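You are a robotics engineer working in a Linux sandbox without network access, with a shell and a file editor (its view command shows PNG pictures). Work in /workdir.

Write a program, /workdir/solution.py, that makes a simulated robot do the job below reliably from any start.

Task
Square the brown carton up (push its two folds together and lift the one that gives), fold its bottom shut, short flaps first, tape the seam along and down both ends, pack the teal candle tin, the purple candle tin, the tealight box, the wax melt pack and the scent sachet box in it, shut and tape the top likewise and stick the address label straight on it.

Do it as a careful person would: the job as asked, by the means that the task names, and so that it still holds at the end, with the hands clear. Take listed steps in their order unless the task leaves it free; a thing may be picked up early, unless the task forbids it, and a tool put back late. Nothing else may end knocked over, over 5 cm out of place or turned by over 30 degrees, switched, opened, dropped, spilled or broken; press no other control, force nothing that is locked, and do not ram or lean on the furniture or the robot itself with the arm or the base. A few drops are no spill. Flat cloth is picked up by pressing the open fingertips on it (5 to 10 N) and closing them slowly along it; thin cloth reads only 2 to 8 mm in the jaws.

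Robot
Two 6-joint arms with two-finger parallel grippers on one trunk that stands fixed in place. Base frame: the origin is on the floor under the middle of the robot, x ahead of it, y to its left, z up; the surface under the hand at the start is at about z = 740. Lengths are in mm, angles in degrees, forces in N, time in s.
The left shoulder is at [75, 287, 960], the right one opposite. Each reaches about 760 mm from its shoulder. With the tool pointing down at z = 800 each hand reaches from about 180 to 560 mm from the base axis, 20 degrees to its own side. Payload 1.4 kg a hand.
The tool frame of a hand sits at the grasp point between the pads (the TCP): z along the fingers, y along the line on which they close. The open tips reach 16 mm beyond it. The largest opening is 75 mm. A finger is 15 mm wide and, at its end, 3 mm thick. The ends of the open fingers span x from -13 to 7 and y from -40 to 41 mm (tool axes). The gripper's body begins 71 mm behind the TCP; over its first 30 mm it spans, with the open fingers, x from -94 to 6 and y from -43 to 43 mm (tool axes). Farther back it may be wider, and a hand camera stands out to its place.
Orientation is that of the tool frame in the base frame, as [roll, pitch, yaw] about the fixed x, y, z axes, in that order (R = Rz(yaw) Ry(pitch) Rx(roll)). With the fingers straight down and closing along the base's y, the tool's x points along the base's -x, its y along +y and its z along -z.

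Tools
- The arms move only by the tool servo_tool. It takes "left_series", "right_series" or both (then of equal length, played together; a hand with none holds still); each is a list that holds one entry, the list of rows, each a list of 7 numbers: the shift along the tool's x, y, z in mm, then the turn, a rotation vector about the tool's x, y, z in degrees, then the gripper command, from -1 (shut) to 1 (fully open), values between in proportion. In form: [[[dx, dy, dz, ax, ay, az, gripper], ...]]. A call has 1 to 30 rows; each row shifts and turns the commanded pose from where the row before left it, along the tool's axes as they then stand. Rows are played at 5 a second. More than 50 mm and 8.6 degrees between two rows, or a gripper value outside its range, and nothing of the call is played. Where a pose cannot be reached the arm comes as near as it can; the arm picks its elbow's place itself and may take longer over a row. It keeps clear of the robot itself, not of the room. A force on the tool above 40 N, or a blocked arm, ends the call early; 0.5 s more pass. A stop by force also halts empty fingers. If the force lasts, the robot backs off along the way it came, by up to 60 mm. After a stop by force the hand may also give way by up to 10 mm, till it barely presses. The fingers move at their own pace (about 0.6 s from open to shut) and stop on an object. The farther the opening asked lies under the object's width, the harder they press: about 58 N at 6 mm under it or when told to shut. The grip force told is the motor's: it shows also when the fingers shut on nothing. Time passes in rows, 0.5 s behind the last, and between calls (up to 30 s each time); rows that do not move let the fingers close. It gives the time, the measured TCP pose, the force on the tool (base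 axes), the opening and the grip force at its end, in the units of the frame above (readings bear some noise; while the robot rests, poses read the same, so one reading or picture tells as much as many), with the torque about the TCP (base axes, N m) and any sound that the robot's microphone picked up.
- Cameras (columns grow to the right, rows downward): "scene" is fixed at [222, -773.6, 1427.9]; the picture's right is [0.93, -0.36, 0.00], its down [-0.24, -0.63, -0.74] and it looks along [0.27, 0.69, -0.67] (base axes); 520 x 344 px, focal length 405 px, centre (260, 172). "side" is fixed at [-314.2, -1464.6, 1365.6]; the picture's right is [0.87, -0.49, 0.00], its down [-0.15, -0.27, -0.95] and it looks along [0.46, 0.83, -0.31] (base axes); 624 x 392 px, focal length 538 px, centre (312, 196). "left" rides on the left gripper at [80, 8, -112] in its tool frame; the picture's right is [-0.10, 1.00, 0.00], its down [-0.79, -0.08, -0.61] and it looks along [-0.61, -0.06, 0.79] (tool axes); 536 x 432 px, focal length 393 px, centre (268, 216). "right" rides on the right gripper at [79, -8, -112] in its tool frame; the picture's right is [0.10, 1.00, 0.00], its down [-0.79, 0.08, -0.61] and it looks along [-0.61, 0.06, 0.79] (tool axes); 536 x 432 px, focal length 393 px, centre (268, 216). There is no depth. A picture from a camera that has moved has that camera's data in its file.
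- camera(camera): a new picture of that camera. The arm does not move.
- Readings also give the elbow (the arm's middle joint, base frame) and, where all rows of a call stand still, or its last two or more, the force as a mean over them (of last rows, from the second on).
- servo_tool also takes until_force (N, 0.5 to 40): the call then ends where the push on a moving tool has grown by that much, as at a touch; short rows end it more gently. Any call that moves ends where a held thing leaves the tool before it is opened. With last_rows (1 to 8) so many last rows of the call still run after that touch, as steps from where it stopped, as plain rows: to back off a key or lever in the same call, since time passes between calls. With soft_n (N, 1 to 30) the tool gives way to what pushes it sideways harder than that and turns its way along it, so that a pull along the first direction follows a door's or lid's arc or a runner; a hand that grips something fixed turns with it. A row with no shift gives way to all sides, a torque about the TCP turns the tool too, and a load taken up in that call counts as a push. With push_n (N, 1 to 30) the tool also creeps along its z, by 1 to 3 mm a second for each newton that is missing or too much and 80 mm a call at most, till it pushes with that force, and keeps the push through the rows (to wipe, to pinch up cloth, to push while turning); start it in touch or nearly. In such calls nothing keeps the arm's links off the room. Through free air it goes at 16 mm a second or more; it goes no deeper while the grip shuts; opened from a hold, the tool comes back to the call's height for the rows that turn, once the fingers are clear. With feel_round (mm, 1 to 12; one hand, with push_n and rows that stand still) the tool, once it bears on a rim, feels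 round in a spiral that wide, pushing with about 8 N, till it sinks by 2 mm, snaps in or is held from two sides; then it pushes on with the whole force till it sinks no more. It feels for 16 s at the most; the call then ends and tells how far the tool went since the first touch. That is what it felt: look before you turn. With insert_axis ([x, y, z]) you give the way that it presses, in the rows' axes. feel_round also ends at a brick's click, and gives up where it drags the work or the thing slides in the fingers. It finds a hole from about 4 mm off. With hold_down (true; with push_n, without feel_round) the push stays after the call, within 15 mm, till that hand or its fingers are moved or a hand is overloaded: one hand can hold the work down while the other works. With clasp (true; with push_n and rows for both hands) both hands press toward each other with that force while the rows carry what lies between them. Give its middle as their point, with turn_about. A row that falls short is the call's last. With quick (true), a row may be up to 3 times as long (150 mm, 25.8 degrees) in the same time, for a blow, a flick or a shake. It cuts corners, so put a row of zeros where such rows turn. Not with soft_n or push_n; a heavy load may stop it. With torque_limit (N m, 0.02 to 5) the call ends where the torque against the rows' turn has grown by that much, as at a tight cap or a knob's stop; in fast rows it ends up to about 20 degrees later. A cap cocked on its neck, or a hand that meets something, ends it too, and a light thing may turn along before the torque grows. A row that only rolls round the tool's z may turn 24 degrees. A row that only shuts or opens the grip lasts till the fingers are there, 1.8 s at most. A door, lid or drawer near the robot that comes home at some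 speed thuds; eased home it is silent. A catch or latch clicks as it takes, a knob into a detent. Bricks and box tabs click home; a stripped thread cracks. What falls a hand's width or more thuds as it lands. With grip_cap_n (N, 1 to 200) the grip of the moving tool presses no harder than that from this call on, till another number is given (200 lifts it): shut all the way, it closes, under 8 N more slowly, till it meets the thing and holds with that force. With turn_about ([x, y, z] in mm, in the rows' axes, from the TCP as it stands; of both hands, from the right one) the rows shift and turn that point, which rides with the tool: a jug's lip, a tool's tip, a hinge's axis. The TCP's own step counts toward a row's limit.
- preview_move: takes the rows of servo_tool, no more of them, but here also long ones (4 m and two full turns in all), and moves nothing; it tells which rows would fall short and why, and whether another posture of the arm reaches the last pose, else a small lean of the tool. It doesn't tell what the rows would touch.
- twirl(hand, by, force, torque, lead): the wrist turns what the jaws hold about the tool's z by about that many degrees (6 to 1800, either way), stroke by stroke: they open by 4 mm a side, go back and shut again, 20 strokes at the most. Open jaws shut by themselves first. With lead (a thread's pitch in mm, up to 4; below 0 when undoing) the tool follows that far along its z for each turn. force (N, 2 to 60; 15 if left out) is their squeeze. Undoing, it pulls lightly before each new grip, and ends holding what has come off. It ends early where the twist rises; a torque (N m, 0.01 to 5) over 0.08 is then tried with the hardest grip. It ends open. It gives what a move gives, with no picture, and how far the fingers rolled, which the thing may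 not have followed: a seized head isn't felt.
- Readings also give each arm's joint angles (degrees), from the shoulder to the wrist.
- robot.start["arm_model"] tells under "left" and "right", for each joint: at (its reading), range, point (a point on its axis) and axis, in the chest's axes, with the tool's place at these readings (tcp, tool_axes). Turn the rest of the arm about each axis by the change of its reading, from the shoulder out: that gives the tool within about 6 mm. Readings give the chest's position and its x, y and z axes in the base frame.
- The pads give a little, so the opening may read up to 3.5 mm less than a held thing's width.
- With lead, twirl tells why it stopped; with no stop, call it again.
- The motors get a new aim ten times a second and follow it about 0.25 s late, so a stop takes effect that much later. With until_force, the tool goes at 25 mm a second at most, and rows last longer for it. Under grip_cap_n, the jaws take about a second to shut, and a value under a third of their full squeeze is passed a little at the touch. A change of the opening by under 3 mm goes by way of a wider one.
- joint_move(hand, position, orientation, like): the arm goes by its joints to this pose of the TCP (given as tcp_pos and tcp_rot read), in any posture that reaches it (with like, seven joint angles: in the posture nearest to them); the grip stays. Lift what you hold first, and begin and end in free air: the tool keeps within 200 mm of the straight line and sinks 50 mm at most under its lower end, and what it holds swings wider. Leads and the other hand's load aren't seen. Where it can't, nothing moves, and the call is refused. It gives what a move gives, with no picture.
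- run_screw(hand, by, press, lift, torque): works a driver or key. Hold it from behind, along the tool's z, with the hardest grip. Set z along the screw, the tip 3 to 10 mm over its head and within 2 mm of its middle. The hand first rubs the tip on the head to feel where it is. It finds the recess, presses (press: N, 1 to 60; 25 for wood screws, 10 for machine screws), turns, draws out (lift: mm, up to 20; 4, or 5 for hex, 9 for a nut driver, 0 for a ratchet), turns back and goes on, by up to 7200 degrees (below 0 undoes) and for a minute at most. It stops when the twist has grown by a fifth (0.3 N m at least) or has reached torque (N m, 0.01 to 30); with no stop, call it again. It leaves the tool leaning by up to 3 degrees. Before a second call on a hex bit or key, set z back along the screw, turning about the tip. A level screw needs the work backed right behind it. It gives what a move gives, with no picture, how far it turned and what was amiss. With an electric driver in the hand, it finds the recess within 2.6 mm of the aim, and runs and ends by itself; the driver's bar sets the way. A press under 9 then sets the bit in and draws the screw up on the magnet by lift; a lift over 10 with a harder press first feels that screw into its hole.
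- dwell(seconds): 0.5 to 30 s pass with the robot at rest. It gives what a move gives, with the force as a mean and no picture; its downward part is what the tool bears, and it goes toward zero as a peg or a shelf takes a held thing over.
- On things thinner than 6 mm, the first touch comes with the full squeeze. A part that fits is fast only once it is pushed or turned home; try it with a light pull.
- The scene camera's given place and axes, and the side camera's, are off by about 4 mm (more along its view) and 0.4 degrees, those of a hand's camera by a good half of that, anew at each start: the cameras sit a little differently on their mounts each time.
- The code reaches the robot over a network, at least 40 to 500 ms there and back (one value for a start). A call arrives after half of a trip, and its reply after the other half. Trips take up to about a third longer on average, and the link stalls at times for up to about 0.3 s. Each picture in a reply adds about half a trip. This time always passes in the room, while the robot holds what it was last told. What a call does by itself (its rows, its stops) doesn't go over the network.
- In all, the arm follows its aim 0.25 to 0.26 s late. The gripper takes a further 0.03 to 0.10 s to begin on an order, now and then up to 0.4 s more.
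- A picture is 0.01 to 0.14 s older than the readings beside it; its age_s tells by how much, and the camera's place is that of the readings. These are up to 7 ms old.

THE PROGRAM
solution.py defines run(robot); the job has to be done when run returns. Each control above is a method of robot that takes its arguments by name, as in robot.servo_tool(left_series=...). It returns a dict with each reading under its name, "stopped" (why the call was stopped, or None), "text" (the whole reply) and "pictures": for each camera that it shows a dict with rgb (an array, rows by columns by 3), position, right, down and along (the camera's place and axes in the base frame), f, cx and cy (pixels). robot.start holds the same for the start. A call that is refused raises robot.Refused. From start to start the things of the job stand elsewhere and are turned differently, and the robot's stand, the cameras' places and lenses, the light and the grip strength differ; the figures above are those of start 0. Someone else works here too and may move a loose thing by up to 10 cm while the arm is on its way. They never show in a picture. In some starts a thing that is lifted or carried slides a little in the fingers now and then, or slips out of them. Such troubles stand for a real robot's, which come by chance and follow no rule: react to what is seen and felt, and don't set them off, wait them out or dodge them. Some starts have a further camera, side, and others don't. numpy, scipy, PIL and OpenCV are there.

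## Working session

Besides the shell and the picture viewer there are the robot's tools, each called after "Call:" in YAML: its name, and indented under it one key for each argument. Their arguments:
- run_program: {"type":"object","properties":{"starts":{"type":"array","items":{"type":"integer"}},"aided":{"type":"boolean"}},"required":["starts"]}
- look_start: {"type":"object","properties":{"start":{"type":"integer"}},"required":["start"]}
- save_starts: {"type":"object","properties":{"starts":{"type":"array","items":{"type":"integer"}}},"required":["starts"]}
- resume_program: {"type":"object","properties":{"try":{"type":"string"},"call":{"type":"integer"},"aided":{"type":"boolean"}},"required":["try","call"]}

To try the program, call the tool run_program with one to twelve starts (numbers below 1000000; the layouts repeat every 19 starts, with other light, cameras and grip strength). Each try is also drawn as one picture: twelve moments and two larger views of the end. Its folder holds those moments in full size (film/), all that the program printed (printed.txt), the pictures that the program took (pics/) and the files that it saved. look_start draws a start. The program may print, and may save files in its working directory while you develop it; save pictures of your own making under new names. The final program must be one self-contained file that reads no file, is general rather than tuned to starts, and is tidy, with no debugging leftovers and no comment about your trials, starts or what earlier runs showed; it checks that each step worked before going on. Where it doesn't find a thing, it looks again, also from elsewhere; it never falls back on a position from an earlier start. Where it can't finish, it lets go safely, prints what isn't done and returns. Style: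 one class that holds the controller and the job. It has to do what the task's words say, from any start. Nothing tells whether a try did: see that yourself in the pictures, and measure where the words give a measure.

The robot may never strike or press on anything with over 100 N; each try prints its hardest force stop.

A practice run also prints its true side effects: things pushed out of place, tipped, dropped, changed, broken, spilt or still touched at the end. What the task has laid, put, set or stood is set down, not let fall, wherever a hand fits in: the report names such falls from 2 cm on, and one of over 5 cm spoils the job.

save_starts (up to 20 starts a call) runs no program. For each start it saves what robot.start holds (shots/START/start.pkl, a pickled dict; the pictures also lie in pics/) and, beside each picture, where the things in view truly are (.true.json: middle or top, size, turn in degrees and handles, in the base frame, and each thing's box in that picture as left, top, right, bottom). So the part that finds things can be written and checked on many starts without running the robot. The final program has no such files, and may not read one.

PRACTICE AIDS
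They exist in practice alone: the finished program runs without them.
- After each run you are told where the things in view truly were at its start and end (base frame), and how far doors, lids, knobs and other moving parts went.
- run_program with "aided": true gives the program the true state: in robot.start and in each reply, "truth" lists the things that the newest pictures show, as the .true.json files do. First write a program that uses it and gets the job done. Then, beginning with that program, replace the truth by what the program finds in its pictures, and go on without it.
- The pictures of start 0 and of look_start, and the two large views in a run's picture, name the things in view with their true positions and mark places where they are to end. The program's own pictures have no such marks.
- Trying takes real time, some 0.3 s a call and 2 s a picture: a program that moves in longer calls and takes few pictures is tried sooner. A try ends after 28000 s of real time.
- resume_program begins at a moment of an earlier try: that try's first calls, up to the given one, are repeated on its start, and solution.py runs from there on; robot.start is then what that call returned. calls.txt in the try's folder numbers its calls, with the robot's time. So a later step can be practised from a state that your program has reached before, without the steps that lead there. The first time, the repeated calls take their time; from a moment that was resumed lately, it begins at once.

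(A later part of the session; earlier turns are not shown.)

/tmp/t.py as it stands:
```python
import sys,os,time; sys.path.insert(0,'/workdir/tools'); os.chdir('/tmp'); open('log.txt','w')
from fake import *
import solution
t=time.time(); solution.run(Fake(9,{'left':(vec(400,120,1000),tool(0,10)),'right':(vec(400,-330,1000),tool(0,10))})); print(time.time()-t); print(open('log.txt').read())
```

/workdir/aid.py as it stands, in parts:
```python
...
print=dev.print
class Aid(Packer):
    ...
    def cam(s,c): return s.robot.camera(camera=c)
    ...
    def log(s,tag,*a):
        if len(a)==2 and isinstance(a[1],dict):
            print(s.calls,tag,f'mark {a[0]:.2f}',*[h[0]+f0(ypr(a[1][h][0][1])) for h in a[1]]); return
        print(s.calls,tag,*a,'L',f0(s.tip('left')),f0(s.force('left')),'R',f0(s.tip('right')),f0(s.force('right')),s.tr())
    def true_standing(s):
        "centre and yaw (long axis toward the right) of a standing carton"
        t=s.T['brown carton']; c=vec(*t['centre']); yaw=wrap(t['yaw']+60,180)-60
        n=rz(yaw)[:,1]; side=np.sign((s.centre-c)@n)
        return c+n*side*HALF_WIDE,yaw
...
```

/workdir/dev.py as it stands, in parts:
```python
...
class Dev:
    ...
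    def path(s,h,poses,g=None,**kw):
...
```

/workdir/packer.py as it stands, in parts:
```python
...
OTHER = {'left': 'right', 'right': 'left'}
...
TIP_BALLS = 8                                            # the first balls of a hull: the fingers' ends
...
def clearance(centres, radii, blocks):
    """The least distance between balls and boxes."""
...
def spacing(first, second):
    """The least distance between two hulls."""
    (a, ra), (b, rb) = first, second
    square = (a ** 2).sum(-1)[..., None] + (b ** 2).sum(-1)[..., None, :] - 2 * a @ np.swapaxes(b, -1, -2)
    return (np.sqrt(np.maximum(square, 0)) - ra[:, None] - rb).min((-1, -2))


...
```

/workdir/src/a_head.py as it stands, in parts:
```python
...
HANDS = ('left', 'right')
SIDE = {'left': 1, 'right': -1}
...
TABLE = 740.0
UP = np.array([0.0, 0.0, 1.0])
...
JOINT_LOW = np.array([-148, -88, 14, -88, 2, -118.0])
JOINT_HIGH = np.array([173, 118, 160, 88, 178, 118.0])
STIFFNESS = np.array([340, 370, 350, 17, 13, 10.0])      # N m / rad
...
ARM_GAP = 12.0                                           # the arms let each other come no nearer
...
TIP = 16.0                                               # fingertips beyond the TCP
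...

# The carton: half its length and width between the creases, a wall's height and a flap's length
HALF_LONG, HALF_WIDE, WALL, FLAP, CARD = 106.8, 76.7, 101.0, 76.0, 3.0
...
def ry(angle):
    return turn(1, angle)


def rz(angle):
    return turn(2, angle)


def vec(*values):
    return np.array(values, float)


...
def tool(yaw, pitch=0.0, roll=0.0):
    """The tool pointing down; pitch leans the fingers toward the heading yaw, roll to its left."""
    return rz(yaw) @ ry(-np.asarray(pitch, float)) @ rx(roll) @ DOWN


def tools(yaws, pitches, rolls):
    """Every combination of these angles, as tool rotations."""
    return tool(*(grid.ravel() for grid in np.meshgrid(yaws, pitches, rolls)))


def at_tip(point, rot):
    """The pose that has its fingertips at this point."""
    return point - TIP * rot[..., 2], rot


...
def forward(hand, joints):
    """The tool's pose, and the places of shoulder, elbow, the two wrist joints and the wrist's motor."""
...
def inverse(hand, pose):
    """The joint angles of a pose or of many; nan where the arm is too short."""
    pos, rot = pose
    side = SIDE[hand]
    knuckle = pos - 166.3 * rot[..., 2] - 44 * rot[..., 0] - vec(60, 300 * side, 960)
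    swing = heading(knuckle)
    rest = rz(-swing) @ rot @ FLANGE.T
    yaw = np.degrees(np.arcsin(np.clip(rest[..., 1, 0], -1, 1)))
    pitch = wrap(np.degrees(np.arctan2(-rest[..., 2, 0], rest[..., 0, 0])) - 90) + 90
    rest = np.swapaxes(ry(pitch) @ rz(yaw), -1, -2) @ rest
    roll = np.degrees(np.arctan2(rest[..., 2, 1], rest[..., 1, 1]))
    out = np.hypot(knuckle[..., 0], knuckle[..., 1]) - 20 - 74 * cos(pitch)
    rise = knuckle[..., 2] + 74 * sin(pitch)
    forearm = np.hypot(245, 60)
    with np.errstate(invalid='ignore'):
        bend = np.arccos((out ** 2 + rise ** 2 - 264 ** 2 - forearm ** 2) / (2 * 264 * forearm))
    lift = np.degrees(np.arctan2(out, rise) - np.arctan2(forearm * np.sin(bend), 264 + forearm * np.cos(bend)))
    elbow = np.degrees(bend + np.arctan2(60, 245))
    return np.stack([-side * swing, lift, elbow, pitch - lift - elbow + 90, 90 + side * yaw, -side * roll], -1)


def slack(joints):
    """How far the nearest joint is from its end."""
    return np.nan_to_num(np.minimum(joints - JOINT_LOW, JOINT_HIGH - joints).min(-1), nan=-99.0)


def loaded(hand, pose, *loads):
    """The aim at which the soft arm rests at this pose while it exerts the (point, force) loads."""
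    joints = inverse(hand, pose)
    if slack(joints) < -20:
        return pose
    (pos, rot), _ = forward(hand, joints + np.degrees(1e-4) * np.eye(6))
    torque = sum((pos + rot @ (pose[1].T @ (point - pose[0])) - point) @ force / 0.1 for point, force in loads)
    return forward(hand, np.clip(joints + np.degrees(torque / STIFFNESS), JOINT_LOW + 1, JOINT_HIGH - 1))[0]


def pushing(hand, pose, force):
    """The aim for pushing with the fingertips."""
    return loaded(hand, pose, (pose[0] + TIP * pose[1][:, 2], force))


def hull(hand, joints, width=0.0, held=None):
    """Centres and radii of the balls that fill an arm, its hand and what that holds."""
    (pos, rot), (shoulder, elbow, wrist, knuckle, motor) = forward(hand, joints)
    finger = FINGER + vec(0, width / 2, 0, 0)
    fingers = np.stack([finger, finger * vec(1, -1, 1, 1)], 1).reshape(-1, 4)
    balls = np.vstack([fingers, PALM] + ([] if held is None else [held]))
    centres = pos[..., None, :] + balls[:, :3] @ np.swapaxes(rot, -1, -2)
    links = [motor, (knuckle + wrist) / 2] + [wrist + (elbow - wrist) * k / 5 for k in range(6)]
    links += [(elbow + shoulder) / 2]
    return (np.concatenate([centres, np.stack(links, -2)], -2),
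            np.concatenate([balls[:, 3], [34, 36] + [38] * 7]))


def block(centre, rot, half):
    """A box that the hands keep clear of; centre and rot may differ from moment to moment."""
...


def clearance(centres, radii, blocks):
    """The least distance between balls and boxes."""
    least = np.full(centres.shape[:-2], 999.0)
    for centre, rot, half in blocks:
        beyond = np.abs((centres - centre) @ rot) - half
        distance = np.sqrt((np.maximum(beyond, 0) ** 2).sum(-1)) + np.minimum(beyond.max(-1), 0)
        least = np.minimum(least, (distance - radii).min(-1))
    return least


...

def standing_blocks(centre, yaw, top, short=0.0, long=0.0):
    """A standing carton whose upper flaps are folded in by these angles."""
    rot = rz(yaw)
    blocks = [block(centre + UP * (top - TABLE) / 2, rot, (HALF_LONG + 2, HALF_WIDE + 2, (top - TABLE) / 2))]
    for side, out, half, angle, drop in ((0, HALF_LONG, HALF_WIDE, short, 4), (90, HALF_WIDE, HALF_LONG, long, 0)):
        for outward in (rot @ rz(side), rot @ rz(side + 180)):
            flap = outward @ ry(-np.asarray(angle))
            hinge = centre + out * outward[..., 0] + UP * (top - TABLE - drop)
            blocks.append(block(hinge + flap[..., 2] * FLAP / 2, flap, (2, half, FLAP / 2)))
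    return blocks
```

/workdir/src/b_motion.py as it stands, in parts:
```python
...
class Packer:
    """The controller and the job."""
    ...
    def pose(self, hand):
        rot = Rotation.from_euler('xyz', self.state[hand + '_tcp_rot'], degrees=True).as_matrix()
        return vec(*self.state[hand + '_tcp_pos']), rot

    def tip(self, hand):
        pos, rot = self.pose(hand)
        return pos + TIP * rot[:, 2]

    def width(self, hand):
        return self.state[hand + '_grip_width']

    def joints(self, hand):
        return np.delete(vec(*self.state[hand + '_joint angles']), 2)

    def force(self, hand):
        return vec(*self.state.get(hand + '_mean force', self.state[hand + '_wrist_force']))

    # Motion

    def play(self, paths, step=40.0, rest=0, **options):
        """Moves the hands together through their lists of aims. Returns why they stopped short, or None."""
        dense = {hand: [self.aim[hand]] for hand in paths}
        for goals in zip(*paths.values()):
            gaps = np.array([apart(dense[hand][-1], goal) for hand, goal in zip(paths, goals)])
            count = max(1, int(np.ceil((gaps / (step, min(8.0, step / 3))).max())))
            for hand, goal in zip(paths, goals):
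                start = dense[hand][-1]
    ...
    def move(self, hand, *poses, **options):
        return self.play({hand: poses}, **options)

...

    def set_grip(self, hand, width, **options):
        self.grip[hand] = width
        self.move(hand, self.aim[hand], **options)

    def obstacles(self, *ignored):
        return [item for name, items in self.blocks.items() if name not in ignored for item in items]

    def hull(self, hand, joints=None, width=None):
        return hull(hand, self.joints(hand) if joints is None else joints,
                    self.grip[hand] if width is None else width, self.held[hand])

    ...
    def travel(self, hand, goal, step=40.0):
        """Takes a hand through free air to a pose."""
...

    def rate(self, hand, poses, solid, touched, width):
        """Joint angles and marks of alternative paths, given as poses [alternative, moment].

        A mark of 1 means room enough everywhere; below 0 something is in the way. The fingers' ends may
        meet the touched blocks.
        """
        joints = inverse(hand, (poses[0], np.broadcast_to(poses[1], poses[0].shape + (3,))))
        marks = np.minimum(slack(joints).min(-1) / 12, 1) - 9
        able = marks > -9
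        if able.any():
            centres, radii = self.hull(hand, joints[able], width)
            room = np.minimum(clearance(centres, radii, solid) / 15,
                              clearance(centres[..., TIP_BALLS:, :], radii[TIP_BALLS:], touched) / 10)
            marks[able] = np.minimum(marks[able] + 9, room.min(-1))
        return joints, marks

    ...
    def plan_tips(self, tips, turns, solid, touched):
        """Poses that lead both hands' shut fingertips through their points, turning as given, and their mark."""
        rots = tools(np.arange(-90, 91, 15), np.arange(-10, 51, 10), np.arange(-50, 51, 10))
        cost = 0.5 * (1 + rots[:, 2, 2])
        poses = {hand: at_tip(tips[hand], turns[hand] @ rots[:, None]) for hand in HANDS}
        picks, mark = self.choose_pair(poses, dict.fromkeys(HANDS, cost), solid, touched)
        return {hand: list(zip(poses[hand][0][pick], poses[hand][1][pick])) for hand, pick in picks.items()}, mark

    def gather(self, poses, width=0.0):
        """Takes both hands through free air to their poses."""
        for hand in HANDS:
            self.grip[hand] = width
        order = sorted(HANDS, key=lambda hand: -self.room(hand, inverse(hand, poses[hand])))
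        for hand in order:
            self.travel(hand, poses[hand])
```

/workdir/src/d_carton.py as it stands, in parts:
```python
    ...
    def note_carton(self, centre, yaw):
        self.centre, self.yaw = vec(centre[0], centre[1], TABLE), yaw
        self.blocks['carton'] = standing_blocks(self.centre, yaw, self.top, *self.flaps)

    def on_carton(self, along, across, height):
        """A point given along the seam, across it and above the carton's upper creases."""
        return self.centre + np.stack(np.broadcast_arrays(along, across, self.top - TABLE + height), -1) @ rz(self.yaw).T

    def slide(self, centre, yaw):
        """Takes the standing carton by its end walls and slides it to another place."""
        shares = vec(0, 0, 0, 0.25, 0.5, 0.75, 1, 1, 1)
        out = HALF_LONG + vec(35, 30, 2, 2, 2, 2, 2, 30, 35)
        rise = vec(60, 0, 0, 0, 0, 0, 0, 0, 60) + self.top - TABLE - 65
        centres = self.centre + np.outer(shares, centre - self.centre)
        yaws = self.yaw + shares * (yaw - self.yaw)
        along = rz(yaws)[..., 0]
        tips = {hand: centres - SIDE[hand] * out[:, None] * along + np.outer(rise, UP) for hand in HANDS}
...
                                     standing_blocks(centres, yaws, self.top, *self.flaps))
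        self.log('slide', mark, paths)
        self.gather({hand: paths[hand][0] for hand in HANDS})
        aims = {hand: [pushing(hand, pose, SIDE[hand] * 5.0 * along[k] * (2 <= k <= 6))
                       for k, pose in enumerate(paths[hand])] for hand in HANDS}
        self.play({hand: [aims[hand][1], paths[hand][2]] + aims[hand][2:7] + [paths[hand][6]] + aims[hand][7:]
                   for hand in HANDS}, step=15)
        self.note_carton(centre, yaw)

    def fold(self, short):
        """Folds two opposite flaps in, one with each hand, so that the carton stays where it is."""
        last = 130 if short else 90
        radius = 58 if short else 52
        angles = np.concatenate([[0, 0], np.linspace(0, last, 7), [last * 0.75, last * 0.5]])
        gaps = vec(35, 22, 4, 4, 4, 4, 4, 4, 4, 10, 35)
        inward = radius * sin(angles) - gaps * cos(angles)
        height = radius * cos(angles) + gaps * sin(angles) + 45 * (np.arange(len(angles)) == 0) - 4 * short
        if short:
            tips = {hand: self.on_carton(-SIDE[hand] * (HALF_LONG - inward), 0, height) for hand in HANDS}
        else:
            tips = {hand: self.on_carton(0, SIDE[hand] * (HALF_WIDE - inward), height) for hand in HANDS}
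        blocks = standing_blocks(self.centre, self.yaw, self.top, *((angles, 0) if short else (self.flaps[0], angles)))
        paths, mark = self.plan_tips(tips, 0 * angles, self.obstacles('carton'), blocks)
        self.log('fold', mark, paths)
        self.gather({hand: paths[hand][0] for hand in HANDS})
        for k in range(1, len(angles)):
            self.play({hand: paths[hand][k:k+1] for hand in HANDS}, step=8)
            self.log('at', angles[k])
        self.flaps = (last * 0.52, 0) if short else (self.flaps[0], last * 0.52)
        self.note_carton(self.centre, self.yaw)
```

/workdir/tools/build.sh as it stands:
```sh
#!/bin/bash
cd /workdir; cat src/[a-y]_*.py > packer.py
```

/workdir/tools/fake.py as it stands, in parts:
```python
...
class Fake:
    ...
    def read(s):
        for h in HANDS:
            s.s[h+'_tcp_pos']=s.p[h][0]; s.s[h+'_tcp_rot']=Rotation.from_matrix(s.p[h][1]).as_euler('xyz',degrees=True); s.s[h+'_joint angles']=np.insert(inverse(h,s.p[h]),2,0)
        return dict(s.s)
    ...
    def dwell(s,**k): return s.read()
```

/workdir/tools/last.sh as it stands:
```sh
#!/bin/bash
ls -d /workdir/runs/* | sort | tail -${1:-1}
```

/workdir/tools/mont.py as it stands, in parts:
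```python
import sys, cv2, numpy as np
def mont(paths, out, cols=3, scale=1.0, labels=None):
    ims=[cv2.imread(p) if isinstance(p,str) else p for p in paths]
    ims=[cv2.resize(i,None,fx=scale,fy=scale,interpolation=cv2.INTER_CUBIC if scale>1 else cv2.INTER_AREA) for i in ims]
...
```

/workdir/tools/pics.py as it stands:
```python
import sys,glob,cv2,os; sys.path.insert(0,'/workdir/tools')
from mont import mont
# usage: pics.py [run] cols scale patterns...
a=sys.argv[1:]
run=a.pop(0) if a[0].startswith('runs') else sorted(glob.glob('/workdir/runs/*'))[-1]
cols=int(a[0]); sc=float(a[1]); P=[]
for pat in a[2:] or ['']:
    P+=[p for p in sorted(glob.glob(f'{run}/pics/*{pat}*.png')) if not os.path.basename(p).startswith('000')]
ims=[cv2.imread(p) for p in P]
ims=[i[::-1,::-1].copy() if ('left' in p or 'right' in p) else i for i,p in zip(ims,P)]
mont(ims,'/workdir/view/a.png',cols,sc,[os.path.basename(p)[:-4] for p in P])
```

View /workdir/view/a.png

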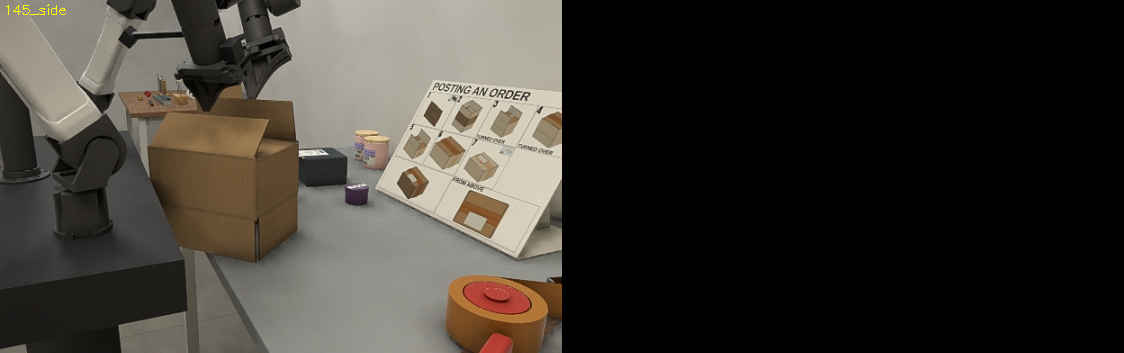

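```bash
cd /workdir; python - <<'E'
s=open('src/a_head.py').read()
old=s[s.index("def loaded("):s.index("def pushing(")]
new='''def levers(hand, joints, point):
    """How far a point that rides with the tool moves with each joint, in m / rad."""
    (pos, rot), _ = forward(hand, joints + np.degrees(1e-4) * np.eye(7, 6))
    moved = pos + rot @ (rot[6].T @ (point - pos[6]))
    return (moved[:6] - point) / 0.1


def loaded(hand, pose, *loads):
    """The aim at which the soft arm rests at this pose while it exerts the (point, force) loads."""
    joints = inverse(hand, pose)
    if slack(joints) < -20:
        return pose
    torque = sum(levers(hand, joints, point) @ force for point, force in loads)
    return forward(hand, np.clip(joints + np.degrees(torque / STIFFNESS), JOINT_LOW + 1, JOINT_HIGH - 1))[0]


def tip_of(pose):
    return pose[0] + TIP * pose[1][..., 2]


'''
s=s.replace(old,new).replace("(pose[0] + TIP * pose[1][:, 2], force)","(tip_of(pose), force)")
open('src/a_head.py','w').write(s)
s=open('src/b_motion.py').read()
s=s.replace("""        pos, rot = self.pose(hand)
        return pos + TIP * rot[:, 2]
""","""        return tip_of(self.pose(hand))
""")
s=s.replace("    # Motion\n",'''    def effort(self, hand):
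        """The push of the fingertips, told from how far they stay behind their aim."""
        lever = levers(hand, self.joints(hand), self.tip(hand))
        give = 1000 * lever.T @ (lever / STIFFNESS[:, None])
        return np.linalg.solve(give, tip_of(self.aim[hand]) - self.tip(hand))

    # Motion
''')
s=s.replace("    def set_grip(",'''    def follow(self, paths, limit, tries=3):
        """Leads fingertips along poses against what resists them, with up to this force. Returns their lag."""
        for goals in zip(*paths.values()):
            for _ in range(tries):
                efforts = [self.effort(hand) for hand in paths]
                self.play({hand: [pushing(hand, goal, effort * min(1, limit / (np.linalg.norm(effort) + 1e-6)))]
                           for hand, goal, effort in zip(paths, goals, efforts)}, step=10)
                lag = max(np.linalg.norm(tip_of(goal) - self.tip(hand)) for hand, goal in zip(paths, goals))
                self.log('  lag', round(lag), *[self.effort(hand).round() for hand in paths])
                if lag < 5:
                    break
        return lag

    def wait(self, seconds):
        self.state = self.robot.dwell(seconds=seconds)

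    def set_grip(''')
open('src/b_motion.py','w').write(s)
s=open('src/d_carton.py').read()
s=s[:s.index("    def fold(")]+'''    def fold(self, short, ends):
        """Folds two opposite flaps in, one with each hand, so that the carton stays where it is.

        They are held at the given angles for a while, since card springs back the less for it.
        """
        shares = np.concatenate([[0, 0], np.linspace(0, 1, 9), [0.8, 0.62, 0.45]])
        gaps = vec(35, 20, *[4] * 10, 12, 30)
        tips, turns, angles = {}, {}, {}
        for hand, end in zip(HANDS, ends):
            outward = rz(self.yaw + (90 + 90 * SIDE[hand] if short else 90 * SIDE[hand]))
            angles[hand] = shares * end
            flap = outward @ ry(-angles[hand])
            hinge = self.on_carton(0, 0, -4 * short) + outward[:, 0] * (HALF_LONG if short else HALF_WIDE)
            tips[hand] = hinge + 60 * flap[..., 2] + gaps[:, None] * flap[..., 0]
            tips[hand][0] += 40 * UP
            turns[hand] = outward @ ry(-0.2 * angles[hand] * short + 15 * short) @ outward.T
        folded = (angles['left'] + angles['right']) / 2
        blocks = standing_blocks(self.centre, self.yaw, self.top, *((folded, 0) if short else (90, folded)))
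        paths, mark = self.plan_tips(tips, turns, self.obstacles('carton'), blocks)
        self.log('fold', mark, paths)
        self.gather({hand: paths[hand][0] for hand in HANDS})
        self.play({hand: paths[hand][1:3] for hand in HANDS}, step=15)
        lag = self.follow({hand: paths[hand][3:11] for hand in HANDS}, 12)
        self.wait(15)
        self.log('held', lag)
        self.play({hand: paths[hand][11:] for hand in HANDS}, step=10)
        self.flaps = (0.6 * min(ends), 0) if short else (90, 47)
        self.note_carton(self.centre, self.yaw)
'''
open('src/d_carton.py','w').write(s)
E
cat > solution.py <<'E'
import sys; sys.path.insert(0,'/workdir')
from aid import *
@main
def run(robot):
    p=Aid(robot); p.top=917; p.flaps=(66,0); p.note_carton(vec(315,-97,740),-49); p.grip=dict.fromkeys(HANDS,0.)
    p.blocks['poster']=[block((680,-350,900),np.eye(3),(60,200,160))]
    p.blocks['goods']=[block((384,167,758),rz(85),(41,21,18)),block((482,55,758),rz(0),(27,27,19))]
    p.fold(True,(152,152)); p.log('short'); p.note_carton(*p.true_standing())
    p.fold(False,(90,90)); p.log('long'); p.cam('side'); p.note_carton(*p.true_standing())
    p.grip['right']=75
    p.travel('right',(vec(330,-560,980),tool(-35,10))); p.cam('right'); g=p.T['red tape gun']
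    R=tool(p.yaw,30); p.grip['left']=75
    H=lambda z,F=0:pushing('left',at_tip(p.on_carton(-55,0,z),R),-UP*F)
    p.travel('left',H(75)); p.cam('left'); p.move('left',H(20),step=10); p.log('down'); p.set_grip('left',50); p.move('left',H(3,6),H(3,14),step=5); p.log('down'); p.cam('left'); p.cam('side')
    p.flaps=(90,90); p.note_carton(p.centre,p.yaw)
    G=rz(g['yaw']); P=lambda *v:vec(*g['centre'])+G@vec(*v); R=G@tool(180,-15)
    p.grip['right']=52; p.travel('right',(P(-42,-17,80),R)); p.move('right',(P(-42,-17,0),R),step=20); p.set_grip('right',0); p.move('right',(P(-42,-17,100),R),step=15); p.log('gun',p.width('right'))
E
tools/build.sh; sed -i "s/t=s.T\['brown carton'\]; c=/if 'brown carton' not in s.T: return s.centre,s.yaw\n        t=s.T['brown carton']; c=/" aid.py; python /tmp/t.py | grep -v lag
```

```text
EXC
1.6374845504760742
0 fold mark -1.94 l(59 -5 -24) r(-16 -2 18)
12 held 3.43714720612747e-13 L (266 -40 862) (1 0 1) R (364 -154 862) (-0 -0 0) 
13 short L (274 -50 963) (1 0 1) R (356 -144 963) (-0 -0 0) 
13 fold mark 1.00 l(-30 20 -20) r(-75 -10 20)
25 held 1.4561792860887974e-13 L (328 -86 921) (1 0 1) R (302 -108 921) (-0 -0 0) 
26 long L (361 -57 982) (1 0 1) R (269 -137 982) (-0 -0 0) 
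Traceback (most recent call last):
  File "/workdir/aid.py", line 51, in run
    try: f(robot)
         ~^^^^^^^
  File "/workdir/solution.py", line 11, in run
    p.travel('right',(vec(330,-560,980),tool(-35,10))); p.cam('right'); g=p.T['red tape gun']
                                                                          ~~~^^^^^^^^^^^^^^^^
KeyError: 'red tape gun'
```

```bash
cd /workdir; python - <<'E'
s=open('src/d_carton.py').read()
s=s.replace("hinge + 60 * flap[..., 2]","hinge + (48 if short else 60) * flap[..., 2]")
s=s.replace("""        paths, mark = self.plan_tips(tips, turns, self.obstacles('carton'), blocks)
        self.log('fold'""","""        aside = [rz(self.yaw)[:, int(short)] * offset for offset in ((-30, -15, 0, 30) if short else (0,))]
        paths, mark = max((self.plan_tips({hand: tips[hand] + offset for hand in HANDS}, turns,
                                          self.obstacles('carton'), blocks) for offset in aside),
                          key=lambda plan: plan[1])
        self.log('fold'""")
open('src/d_carton.py','w').write(s)
E
tools/build.sh;  python /tmp/t.py | grep -v lag | head -8
```

```text
EXC
4.476237535476685
0 fold mark -0.85 l(45 -1 -25) r(-1 0 21)
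12 held 3.4224270219716276e-13 L (239 -56 872) (1 0 1) R (345 -178 872) (-0 -0 0) 
13 short L (244 -61 959) (1 0 1) R (340 -172 959) (-0 -0 0) 
13 fold mark 1.00 l(-30 20 -20) r(-75 -10 20)
25 held 1.2710574864626038e-13 L (328 -86 921) (1 0 1) R (302 -108 921) (-0 -0 0) 
26 long L (361 -57 982) (1 0 1) R (269 -137 982) (-0 -0 0) 
```

```bash
cd /workdir; cat >> aid.py <<'E'
def why(p,hand,path,solid,touched=(),width=0,other=None):
    q=inverse(hand,(np.array([x[0] for x in path]),np.array([x[1] for x in path]))); c,r=p.hull(hand,q,width)
    o=[f'{hand} slack {slack(q).min():.0f}@{slack(q).argmin()} q{q[slack(q).argmin()].round()}']
    for nm,B,k0 in (('solid',solid,0),('touched',touched,TIP_BALLS)):
        if not len(B): continue
        D=np.array([[clearance(c[:,k:k+1],r[k:k+1],[b]) for k in range(k0,len(r))] for b in B]); i=np.unravel_index(D.argmin(),D.shape)
        o.append(f'{nm} {D.min():.0f} block {i[0]} ball {i[1]+k0} moment {i[2]}')
    if other is not None:
        q2=inverse(OTHER[hand],(np.array([x[0] for x in other]),np.array([x[1] for x in other]))); g=spacing((c,r),p.hull(OTHER[hand],q2,width)); o.append(f'gap {g.min():.0f}@{g.argmin()}')
    return '; '.join(o)
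_pt=Packer.plan_tips
def _plan_tips(s,tips,turns,solid,touched,*a,**k):
    paths,mark=_pt(s,tips,turns,solid,touched,*a,**k)
    if mark<0.5 and s.verbose:
        for h in HANDS: print('    why',f'{mark:.2f}',why(s,h,paths[h],solid,touched,0,paths[OTHER[h]]))
    return paths,mark
Aid.plan_tips=_plan_tips; Aid.verbose=True
E
python /tmp/t.py | grep -v lag | head -10
```

```text
EXC
4.056617259979248
    why -0.85 left slack 12@0 q[ 62. -11. 112.  55.  96. 106.]; solid 102 block 1 ball 40 moment 10; touched -8 block 0 ball 9 moment 10; gap 19@11
    why -0.85 right slack 4@0 q[ 1. 22. 73. 84. 69.  3.]; solid 98 block 1 ball 40 moment 10; touched -8 block 0 ball 8 moment 10; gap 19@11
    why -0.85 left slack 15@0 q[ 59. -12. 112.  55.  95. 103.]; solid 109 block 1 ball 40 moment 10; touched -8 block 0 ball 9 moment 10; gap 19@11
    why -0.85 right slack 3@0 q[ 3. 25. 69. 85. 69.  4.]; solid 107 block 1 ball 40 moment 10; touched -8 block 0 ball 8 moment 10; gap 19@11
    why -0.85 left slack 13@0 q[ 62. -10. 109.  59. 106. 105.]; solid 90 block 1 ball 40 moment 10; touched -8 block 0 ball 9 moment 10; gap 4@10
    why -0.85 right slack 2@0 q[ 4. 28. 65. 86. 69.  6.]; solid 106 block 2 ball 41 moment 1; touched -8 block 0 ball 8 moment 10; gap 4@10
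    why -0.97 left slack 32@10 q[52. 29. 88. 56. 93. 35.]; solid 94 block 1 ball 40 moment 10; touched -9 block 3 ball 20 moment 10; gap 1@11
    why -0.97 right slack 5@0 q[ 7. 28. 63. 83. 76. 38.]; solid 102 block 2 ball 24 moment 0; touched -10 block 0 ball 9 moment 10; gap 1@11
```

```bash
cd /workdir; python - <<'E'
s=open('src/a_head.py').read()
s=s[:s.index("def standing_blocks")]+'''def standing_blocks(centre, yaw, top, short=0.0, long=0.0):
    """The walls of a standing carton and its upper flaps, which are folded in by these angles."""
    blocks = []
    for side, out, half, angle, drop in ((0, HALF_LONG, HALF_WIDE, short, 4), (90, HALF_WIDE, HALF_LONG, long, 0)):
        for outward in (rz(yaw + side), rz(yaw + side + 180)):
            foot = centre + out * outward[..., 0]
            height = top - TABLE - drop
            flap = outward @ ry(-np.asarray(angle))
            blocks += [block(foot + UP * height / 2, outward, (2, half, height / 2)),
                       block(foot + UP * height + flap[..., 2] * FLAP / 2, flap, (2, half, FLAP / 2))]
    return blocks
'''
open('src/a_head.py','w').write(s)
E
tools/build.sh; python /tmp/t.py | grep -v lag | head -12
```

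```text
EXC
4.557756423950195
    why 0.17 left slack 12@0 q[ 64. -19. 123.  43. 100. 106.]; solid 94 block 1 ball 40 moment 10; touched 5 block 3 ball 10 moment 10; gap 15@10
    why 0.17 right slack 10@0 q[  4.  14.  81.  78.  65. -37.]; solid 116 block 1 ball 40 moment 10; touched 2 block 7 ball 37 moment 10; gap 15@10
    why 0.27 left slack 31@1 q[ 66. -16. 129.  28. 109.  72.]; solid 62 block 1 ball 40 moment 10; touched 4 block 5 ball 24 moment 9; gap 16@10
    why 0.27 right slack 22@0 q[  2.   9.  90.  66.  59. -34.]; solid 111 block 1 ball 40 moment 9; touched 3 block 7 ball 33 moment 11; gap 16@10
    why 0.19 left slack 27@10 q[58. 34. 80. 61. 92. 13.]; solid 96 block 1 ball 40 moment 1; touched 16 block 3 ball 8 moment 10; gap 29@11
    why 0.19 right slack 21@0 q[ -5.  17.  88.  67.  42. -19.]; solid 107 block 1 ball 40 moment 9; touched 2 block 7 ball 35 moment 10; gap 29@11
    why 0.35 left slack 34@1 q[ 75.  -8. 126.  25. 132.  12.]; solid 53 block 1 ball 40 moment 1; touched 4 block 3 ball 9 moment 10; gap 17@11
    why 0.35 right slack 12@0 q[  1.  22.  77.  76.  40. -68.]; solid 112 block 2 ball 41 moment 1; touched 4 block 7 ball 38 moment 8; gap 17@11
0 fold mark 0.35 l(-62 45 34) r(62 47 18)
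12 held 4.582862941503293e-13 L (285 -16 872) (1 0 1) R (391 -138 872) (-0 -0 0) 
```

```bash
cd /workdir; python - <<'E'
s=open('src/b_motion.py').read()
i=s.index("    def rate("); j=s.index("    def gather(")
s=s[:i]+'''    def rate(self, paths, solid, touched, width):
        """Marks for alternative paths, given for each hand as poses [alternative, moment].

        A mark of 1 means room enough; below 0 something is in the way. There are marks for the joints' ends,
        for the blocks and for the other arm. The fingers' ends may meet the touched blocks.
        """
        joints = {hand: inverse(hand, path) for hand, path in paths.items()}
        marks = [slack(angles).min(-1) / 12 for angles in joints.values()]
        able = np.min(marks, 0) > -1.5
        hulls = [self.hull(hand, np.float32(angles[able]), width) for hand, angles in joints.items()]
        rooms = [np.minimum(clearance(centres, radii, solid) / 15,
                            clearance(centres[..., TIP_BALLS:, :], radii[TIP_BALLS:], touched) / 10)
                 for centres, radii in hulls]
        hulls += [self.hull(hand) for hand in HANDS if hand not in paths]
        for room in rooms + [(spacing(*hulls) - ARM_GAP) / 15]:
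            marks.append(np.full(len(able), -5.0))
            marks[-1][able] = room.min(-1)
        return np.minimum(marks, 1)

    def plan(self, make, ranges, solid, touched=(), width=None):
        """Searches for the numbers with which make gives the paths that have the most room.

        Each range is (lowest, liked, highest). Returns the paths, their lowest mark and the numbers.
        """
        low, liked, high = np.array(ranges, float).T
        numbers = np.vstack([liked, self.random.triangular(low, liked, high, (400, len(low)))])
        elite, scores = np.zeros((0, len(low))), np.zeros((0, 2))
        for attempt in range(14):
            marks = self.rate(make(*numbers.T[..., None]), solid, touched, width)
            cost = (((numbers - liked) / (high - low)) ** 2).sum(-1)
            scores = np.vstack([scores, np.stack([marks.min(0) + 0.3 * marks.sum(0) - cost, marks.min(0)], -1)])
            order = np.argsort(-scores[:, 0])[:24]
            elite, scores = np.vstack([elite, numbers])[order], scores[order]
            if attempt >= 3 and scores[0, 1] > 0.9:
                break
            first, second, third = elite[self.random.integers(len(elite), size=(3, 90))]
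            numbers = first + 0.5 * (second - third) + self.random.normal(0, 0.02, first.shape) * (high - low)
            numbers = np.clip(numbers, low, high)
        paths = {hand: list(zip(pos[0], np.broadcast_to(rot[0], pos[0].shape + (3,))))
                 for hand, (pos, rot) in make(*elite[0, :, None, None]).items()}
        return paths, scores[0, 1], elite[0]

'''+s[j:]
open('src/b_motion.py','w').write(s)
s=open('src/a_head.py').read()
s=s.replace('''    pos, rot = pose
    side = SIDE[hand]
    knuckle''','''    pos, rot = pose
    side = SIDE[hand]
    knuckle''')
s=s.replace('''    return (np.concatenate([centres, np.stack(links, -2)], -2),
            np.concatenate([balls[:, 3], [34, 36] + [38] * 7]))''','''    return (np.float32(np.concatenate([centres, np.stack(links, -2)], -2)),
            np.float32(np.concatenate([balls[:, 3], [34, 36] + [38] * 7])))''')
s=s.replace("return np.asarray(centre, float)[..., None, :], rot, np.asarray(half, float)","return np.float32(centre)[..., None, :], np.float32(rot), np.float32(half)")
s=s.replace('''        beyond = np.abs((centres - centre) @ rot) - half
        distance = np.sqrt((np.maximum(beyond, 0) ** 2).sum(-1)) + np.minimum(beyond.max(-1), 0)
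''','''        x, y, z = np.moveaxis(np.abs((centres - centre) @ rot) - half, -1, 0)
        distance = np.sqrt(np.maximum(x, 0) ** 2 + np.maximum(y, 0) ** 2 + np.maximum(z, 0) ** 2)
        distance += np.minimum(np.maximum(np.maximum(x, y), z), 0)
''')
i=s.index("def tools("); j=s.index("def at_tip(")
s=s[:i]+s[j:]
s=s.replace("# The carton: half","# How the left and the right hand may stand when their fingertips push: yaw, pitch and roll\nSTANCES = [(-110, -20, 90), (-25, 10, 60), (-60, -15, 50), (-90, 0, 110), (-25, 10, 60), (-50, 15, 60)]\n\n# The carton: half")
open('src/a_head.py','w').write(s)
s=open('src/b_motion.py').read(); s=s.replace("np.float32(angles[able])","angles[able]"); open('src/b_motion.py','w').write(s)
s=open('src/d_carton.py').read()
s=s.replace('''        paths, mark = self.plan_tips(tips, dict.fromkeys(HANDS, rz(yaws - yaws.mean())), self.obstacles('carton'),
                                     standing_blocks(centres, yaws, self.top, *self.flaps))
''','''
        def make(*stances):
            return {hand: at_tip(tips[hand], rz(yaws - yaws.mean()) @ tool(*stances[3 * k:3 * k + 3]))
                    for k, hand in enumerate(HANDS)}

        paths, mark, _ = self.plan(make, STANCES, self.obstacles('carton'),
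                                   standing_blocks(centres, yaws, self.top, *self.flaps), 0)
''')
i=s.index("        tips, turns, angles = {}"); j=s.index("        self.log('fold'")
s=s[:i]+'''        angles = dict(zip(HANDS, np.outer(ends, shares)))

        def make(aside, *stances):
            paths = {}
            for k, hand in enumerate(HANDS):
                outward = rz(self.yaw + 90 * short + 90 * SIDE[hand])
                flap = outward @ ry(-angles[hand])
                hinge = self.on_carton(0, 0, -4 * short) + outward[:, 0] * (HALF_LONG if short else HALF_WIDE)
                tips = hinge + (48 if short else 60) * flap[..., 2] + gaps[:, None] * flap[..., 0]
                tips[0] += 40 * UP
                lean = outward @ ry(stances[6 + k] * (0.5 - shares)) @ outward.T
                paths[hand] = at_tip(tips + SIDE[hand] * aside[..., None] * outward[:, 1],
                                     lean @ tool(*stances[3 * k:3 * k + 3]))
            return paths

        folded = (angles['left'] + angles['right']) / 2
        blocks = standing_blocks(self.centre, self.yaw, self.top, *((folded, 0) if short else (90, folded)))
        paths, mark, _ = self.plan(make, [(-45, 0, 45)] + STANCES + [(-20, 0, 50)] * 2,
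                                   self.obstacles('carton'), blocks, 0)
'''+s[j:]
open('src/d_carton.py','w').write(s)
s=open('aid.py').read()
s=s[:s.index("_pt=Packer")]+'''def _plan(s,make,ranges,solid,touched=(),width=None,*a,**k):
    t=time.process_time(); paths,mark,x=Packer.plan(s,make,ranges,solid,touched,width,*a,**k)
    print(s.calls,'plan',sys._getframe(1).f_code.co_name,f'{mark:.2f}',x.round(),f'{time.process_time()-t:.1f}s')
    if mark<0.6:
        for h in paths: print('    why',why(s,h,paths[h],solid,touched,width,paths.get(OTHER[h])))
    return paths,mark,x
Aid.plan=_plan
'''
open('aid.py','w').write(s)
E
sed -i "/self.log('fold', mark/d; /self.log('slide', mark/d" src/d_carton.py
tools/build.sh; for i in 1; do python /tmp/t.py | grep -v lag | head -9; done
```

```text
EXC
1.1458942890167236
0 plan fold 0.57 [ 25. -28.  23.  -9.  22.  14.   2.  17.   3.] 0.8s
    why left slack 40@13 q[61. 12. 94. 48. 95. 30.]; solid 59 block 1 ball 40 moment 10; touched 6 block 3 ball 8 moment 10; gap 21@12
    why right slack 15@0 q[12. 12. 82. 73. 84. -9.]; solid 124 block 1 ball 40 moment 10; touched 6 block 7 ball 38 moment 10; gap 21@12
12 held 2.4116620165382783e-13 L (243 -52 872) (1 0 1) R (349 -174 872) (-0 -0 0) 
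13 short L (248 -58 959) (1 0 1) R (344 -168 959) (-0 -0 0) 
13 plan fold 1.00 [ 20.   3.   7. -33.  -0.  30.  32.  -1.  -2.] 0.2s
25 held 1.1718571004216928e-13 L (314 -71 921) (1 0 1) R (289 -93 921) (-0 -0 0) 
```

Call:
resume_program:
  try: "023_start9"
  call: 80
  aided: true

```text
start 9: the program ran to its end; ended at 189 s after 45 calls; force stops 0; side effects: none; picture: runs/028_start9/film.png
truly, at the start (base frame, mm): brown carton middle [330.0, -148.0, 742.0], turned -85.0 degrees; candle tin middle [482.0, 55.0, 759.0], turned 5.0 degrees; brown carton inside top [286.0, -152.0, 818.0], turned -85.0 degrees; candle tin middle [619.0, -39.0, 759.0], turned 9.0 degrees; tealight box middle [387.0, 107.0, 758.0], turned 85.0 degrees; wax melt pack middle [412.0, 224.0, 752.0], turned 83.0 degrees; scent sachet box middle [397.0, 337.0, 751.0], turned -169.0 degrees; address label middle [586.0, 162.0, 815.0], turned -98.0 degrees; brown carton left bottom flap middle [243.0, -126.0, 748.0], turned to 0.0 degrees (shut 90.0, open 0.0); brown carton left wall middle [327.0, -118.0, 748.0], turned to 2.0 degrees (shut 90.0, open 0.0); brown carton front bottom flap middle [242.0, -156.0, 742.0], turned to 0.0 degrees (shut 90.0, open 0.0); brown carton left top flap middle [412.0, -110.0, 748.0], turned to 0.0 degrees (shut 90.0, open 0.0); brown carton front top flap middle [419.0, -139.0, 742.0], turned to 0.0 degrees (shut 90.0, open 0.0); label feeder middle [619.0, 157.0, 777.0], turned -98.0 degrees; brown carton back bottom flap middle [256.0, -306.0, 751.0], turned to 0.0 degrees (shut 90.0, open 0.0); brown carton back wall middle [344.0, -297.0, 751.0], turned to 178.0 degrees (shut 90.0, open 0.0)
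truly, at the end (base frame, mm): brown carton middle [258.0, -145.0, 866.0], turned -48.0 degrees; candle tin middle [482.0, 55.0, 759.0], turned 5.0 degrees; brown carton inside top [315.0, -94.0, 911.0], turned -48.0 degrees; candle tin middle [619.0, -39.0, 759.0], turned 9.0 degrees; tealight box middle [384.0, 167.0, 758.0], turned 86.0 degrees; wax melt pack middle [414.0, 252.0, 752.0], turned 82.0 degrees; scent sachet box middle [397.0, 337.0, 751.0], turned -169.0 degrees; address label middle [586.0, 162.0, 815.0], turned -98.0 degrees; brown carton back bottom flap middle [353.0, -67.0, 940.0], turned to 53.2 degrees (shut 90.0, open 0.0); brown carton left bottom flap middle [269.0, -46.0, 908.0], turned to 97.2 degrees (shut 90.0, open 0.0); brown carton front bottom flap middle [280.0, -125.0, 941.0], turned to 51.9 degrees (shut 90.0, open 0.0); brown carton back wall middle [376.0, -47.0, 866.0], turned to 92.6 degrees (shut 90.0, open 0.0); brown carton right bottom flap middle [364.0, -146.0, 913.0], turned to 90.3 degrees (shut 90.0, open 0.0); brown carton left wall middle [245.0, -17.0, 866.0], turned to 87.4 degrees (shut 90.0, open 0.0); brown carton right wall middle [389.0, -175.0, 866.0], turned to 87.4 degrees (shut 90.0, open 0.0); brown carton back top flap middle [375.0, -48.0, 778.0], turned to 2.1 degrees (shut 90.0, open 0.0)
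truly, parts that move: brown carton left bottom flap turns from 90 (shut) to 0 (open) degrees: 0 at the start, 0 to 159.7 on the way, 97.2 at the end; brown carton left wall turns from 90 (shut) to 0 (open) degrees: 2 at the start, 2 to 87.6 on the way, 87.4 at the end; brown carton front bottom flap turns from 90 (shut) to 0 (open) degrees: 0 at the start, -0.1 to 88.2 on the way, 51.9 at the end; brown carton left top flap turns from 90 (shut) to 0 (open) degrees: 0 at the start, 0 to 0 on the way, -0 at the end; brown carton front top flap turns from 90 (shut) to 0 (open) degrees: 0 at the start, 0 to 2.9 on the way, 1 at the end; brown carton back bottom flap turns from 90 (shut) to 0 (open) degrees: 0 at the start, -0.1 to 90.3 on the way, 53.2 at the end; brown carton back wall turns from 90 (shut) to 0 (open) degrees: 178 at the start, 92.4 to 178 on the way, 92.6 at the end; brown carton right wall turns from 90 (shut) to 0 (open) degrees: 87.3 at the start, 87.2 to 87.6 on the way, 87.4 at the end
EXC
```

```bash
cd /workdir; cat $(tools/last.sh)/log.txt | sed 's/ L (.*C(/ C(/; s/[lr]w=[0-9]*//g; s/[lrfk]tf=-*[0-9] //g'; python tools/pics.py 2 0.9 side left;  tail -1 $(tools/last.sh)/calls.txt
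```

```text
0 plan fold 0.57 [ 25. -28.  23.  -9.  22.  14.   2.  17.   3.] 0.8s
    why left slack 40@13 q[61. 12. 94. 48. 95. 30.]; solid 59 block 1 ball 40 moment 10; touched 6 block 3 ball 8 moment 10; gap 21@12
    why right slack 15@0 q[12. 12. 82. 73. 84. -9.]; solid 124 block 1 ball 40 moment 10; touched 6 block 7 ball 38 moment 10; gap 21@12
4   lag 3 [-0. -1. -1.] [ 1.  0. -4.] C(257 -147 866)y-49t90 fbf=0 kbf=-0 kw=93 lbf=68  rbf=64 
5   lag 1 [-0. -1. -2.] [ 1.  0. -5.] C(257 -147 866)y-49t90 fbf=0 kbf=-0 kw=93 lbf=68  rbf=64 
6   lag 1 [-0. -0. -1.] [ 1.  1. -7.] C(257 -147 866)y-49t90 fbf=0 kbf=-0 kw=93 lbf=68  rbf=64 
7   lag 2 [ 0. -2. -3.] [ 1.  1. -6.] C(257 -147 866)y-49t90 fbf=-0 kbf=-0 kw=93 lbf=77  rbf=76 
8   lag 2 [ 1. -3. -6.] [ 1.  1. -8.] C(257 -147 866)y-49t90 fbf=-0 kbf=-0 kw=93 lbf=102  rbf=93 
9   lag 10 [-0. -1. -5.] [  1.   2. -13.] C(257 -147 866)y-48t90 fbf=-0 kbf=-0 kw=93 lbf=117  rbf=109 
10   lag 7 [-1.  2. -2.] [  1.   1. -10.] C(257 -147 866)y-48t90 fbf=-0 kbf=-0 kw=93 lbf=120  rbf=112 
11   lag 2 [-2.  3. -0.] [ 0.  1. -9.] C(257 -147 866)y-48t90 fbf=-0 kbf=-0 kw=93 lbf=123  rbf=112 
12   lag 3 [-2.  2. -3.] [  1.   1. -11.] C(257 -147 866)y-48t90 fbf=-0 kw=93 lbf=141  rbf=128 
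13   lag 7 [-3.  3. -2.] [  2.  -1. -10.] C(257 -146 866)y-48t90 fbf=-0 kw=93 lbf=159  rbf=143 
14   lag 6 [-3.  3. -1.] [ 3. -2. -8.] C(257 -146 867)y-48t90 fbf=-0 kw=93 lbf=159  rbf=144 
15   lag 2 [-3.  4.  0.] [ 3. -2. -8.] C(256 -146 867)y-48t90 fbf=-0 kw=93 lbf=160  rbf=148 
16 held 2.2063355415635786 C(256 -146 867)y-48t90 fbf=-0 kw=93 lbf=160  rbf=149 
17 short C(257 -146 866)y-48t90 fbf=-0 kbf=-0 kw=92 lbf=97  rbf=90 
17 plan fold 1.00 [  8.  -6.  16. -29. -12.  19.  38. -15.  -7.] 0.2s
21   lag 7 [-1. -3. -2.] [ 5.  8. -9.] C(258 -144 866)y-48t90 fbf=5 kbf=3 kw=93 lbf=97  rbf=90 
22   lag 4 [-2. -4. -1.] [ 5.  9. -9.] C(258 -144 866)y-48t90 fbf=7 kbf=6 kw=93 lbf=97  rbf=90 
23   lag 7 [-4. -6. -3.] [  8.  13. -13.] C(258 -144 866)y-48t90 fbf=15 kbf=13 kw=93 lbf=97  rbf=90 
24   lag 7 [-5. -6. -2.] [  7.  11. -11.] C(258 -145 866)y-48t90 fbf=16 kbf=14 kw=93 lbf=97  rbf=90 
25   lag 6 [-6. -6. -1.] [ 7. 11. -9.] C(257 -146 866)y-48t90 fbf=18 kbf=15 kw=93 lbf=97  rbf=90 
26   lag 7 [-5. -5. -2.] [  8.  14. -12.] C(256 -147 866)y-48t90 fbf=29 kbf=31 kw=93 lbf=97  rbf=90 
27   lag 7 [-5. -3. -2.] [  8.  13. -13.] C(256 -146 866)y-48t90 fbf=29 kbf=33 kw=93 lbf=97  rbf=90 
28   lag 6 [-4. -3. -3.] [  7.  11. -10.] C(257 -146 866)y-48t90 fbf=30 kbf=33 kw=93 lbf=97  rbf=90 
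29   lag 6 [-4. -5. -5.] [  8.  13. -12.] C(257 -146 866)y-48t90 fbf=40 kbf=41 kw=93 lbf=97  rbf=90 
30   lag 6 [-5. -4. -4.] [  7.  11. -10.] C(257 -146 866)y-48t90 fbf=41 kbf=43 kw=93 lbf=97  rbf=90 
31   lag 5 [-5. -4. -3.] [  7.  12. -11.] C(257 -146 866)y-48t90 fbf=41 kbf=43 kw=93 lbf=97  rbf=90 
32   lag 5 [-5. -4. -3.] [  8.  13. -13.] C(257 -146 866)y-48t90 fbf=52 kbf=56 kw=93 lbf=97  rbf=90 
33   lag 5 [-5. -4. -3.] [  7.  11. -10.] C(257 -146 866)y-48t90 fbf=53 kbf=56 kw=93 lbf=97  rbf=90 
34   lag 5 [-5. -4. -3.] [  7.  11. -10.] C(257 -146 866)y-48t90 fbf=53 kbf=56 kw=93 lbf=97  rbf=90 
35   lag 5 [-5. -6. -6.] [  9.  15. -15.] C(257 -146 866)y-48t90 fbf=64 kbf=67 kw=93 lbf=97  rbf=90 
36   lag 5 [-4. -6. -6.] [  8.  14. -13.] C(257 -146 866)y-48t90 fbf=64 kbf=69 kw=93 lbf=97  rbf=90 
37   lag 4 [-4. -6. -7.] [  8.  15. -16.] C(258 -145 866)y-48t90 fbf=76 kbf=81 kw=93 lbf=97  rbf=90 
38   lag 6 [-2. -6. -9.] [  7.  12. -14.] C(257 -146 866)y-48t90 fbf=87 kbf=90 kw=93 lbf=97  rbf=90 
39   lag 6 [ -1.  -5. -10.] [  6.  11. -13.] C(257 -146 866)y-48t90 fbf=88 kbf=90 kw=93 lbf=97  rbf=90 
40   lag 5 [ -0.  -4. -10.] [  6.  11. -14.] C(257 -146 866)y-48t90 fbf=88 kbf=90 kw=93 lbf=97  rbf=90 
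41 held 5.078798786537419 C(257 -146 866)y-48t90 fbf=88 kbf=90 kw=93 lbf=97  rbf=90 
42 long C(258 -145 866)y-48t90 fbf=52 kbf=53 kw=93 lbf=97  rbf=90 
Traceback (most recent call last):
  File "/workdir/aid.py", line 51, in run
    try: f(robot)
         ~^^^^^^^
  File "solution.py", line 11, in run
    p.travel('right',(vec(330,-560,980),tool(-35,10))); p.cam('right'); g=p.T['red tape gun']
                                                                          ~~~^^^^^^^^^^^^^^^^
KeyError: 'red tape gun'

125 189.4 s camera
```

```bash
cd /workdir; python tools/pics.py 2 0.8 side right; cp view/a.png view/b.png; python tools/pics.py runs/014_start9 1 0.8 right; python - <<'E'
import cv2,numpy as np
a=cv2.imread('/workdir/view/b.png');b=cv2.imread('/workdir/view/a.png'); h=min(len(a),len(b)); cv2.imwrite('/workdir/view/a.png',np.hstack([a[:h],b[:h]]))
E
```

```text
(no output)
```

View /workdir/view/a.png

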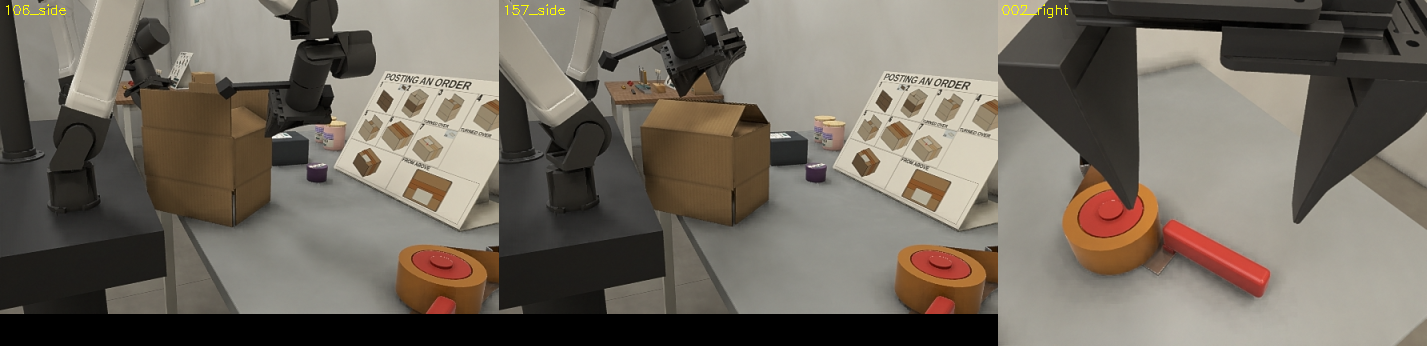

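```bash
cd /workdir; ls runs/028_start9/pics runs/027_start9/pics; tail -5 runs/028_start9/calls.txt; cat runs/028_start9/printed.txt
```

```text
runs/027_start9/pics:
145_side.json
145_side.png
147_right.json
147_right.png

runs/028_start9/pics:
106_side.json
106_side.png
157_side.json
157_side.png
159_right.json
159_right.png
121 183.2 s dwell
122 185.8 s servo_tool
123 185.9 s camera
124 189.2 s servo_tool
125 189.4 s camera
EXC
```

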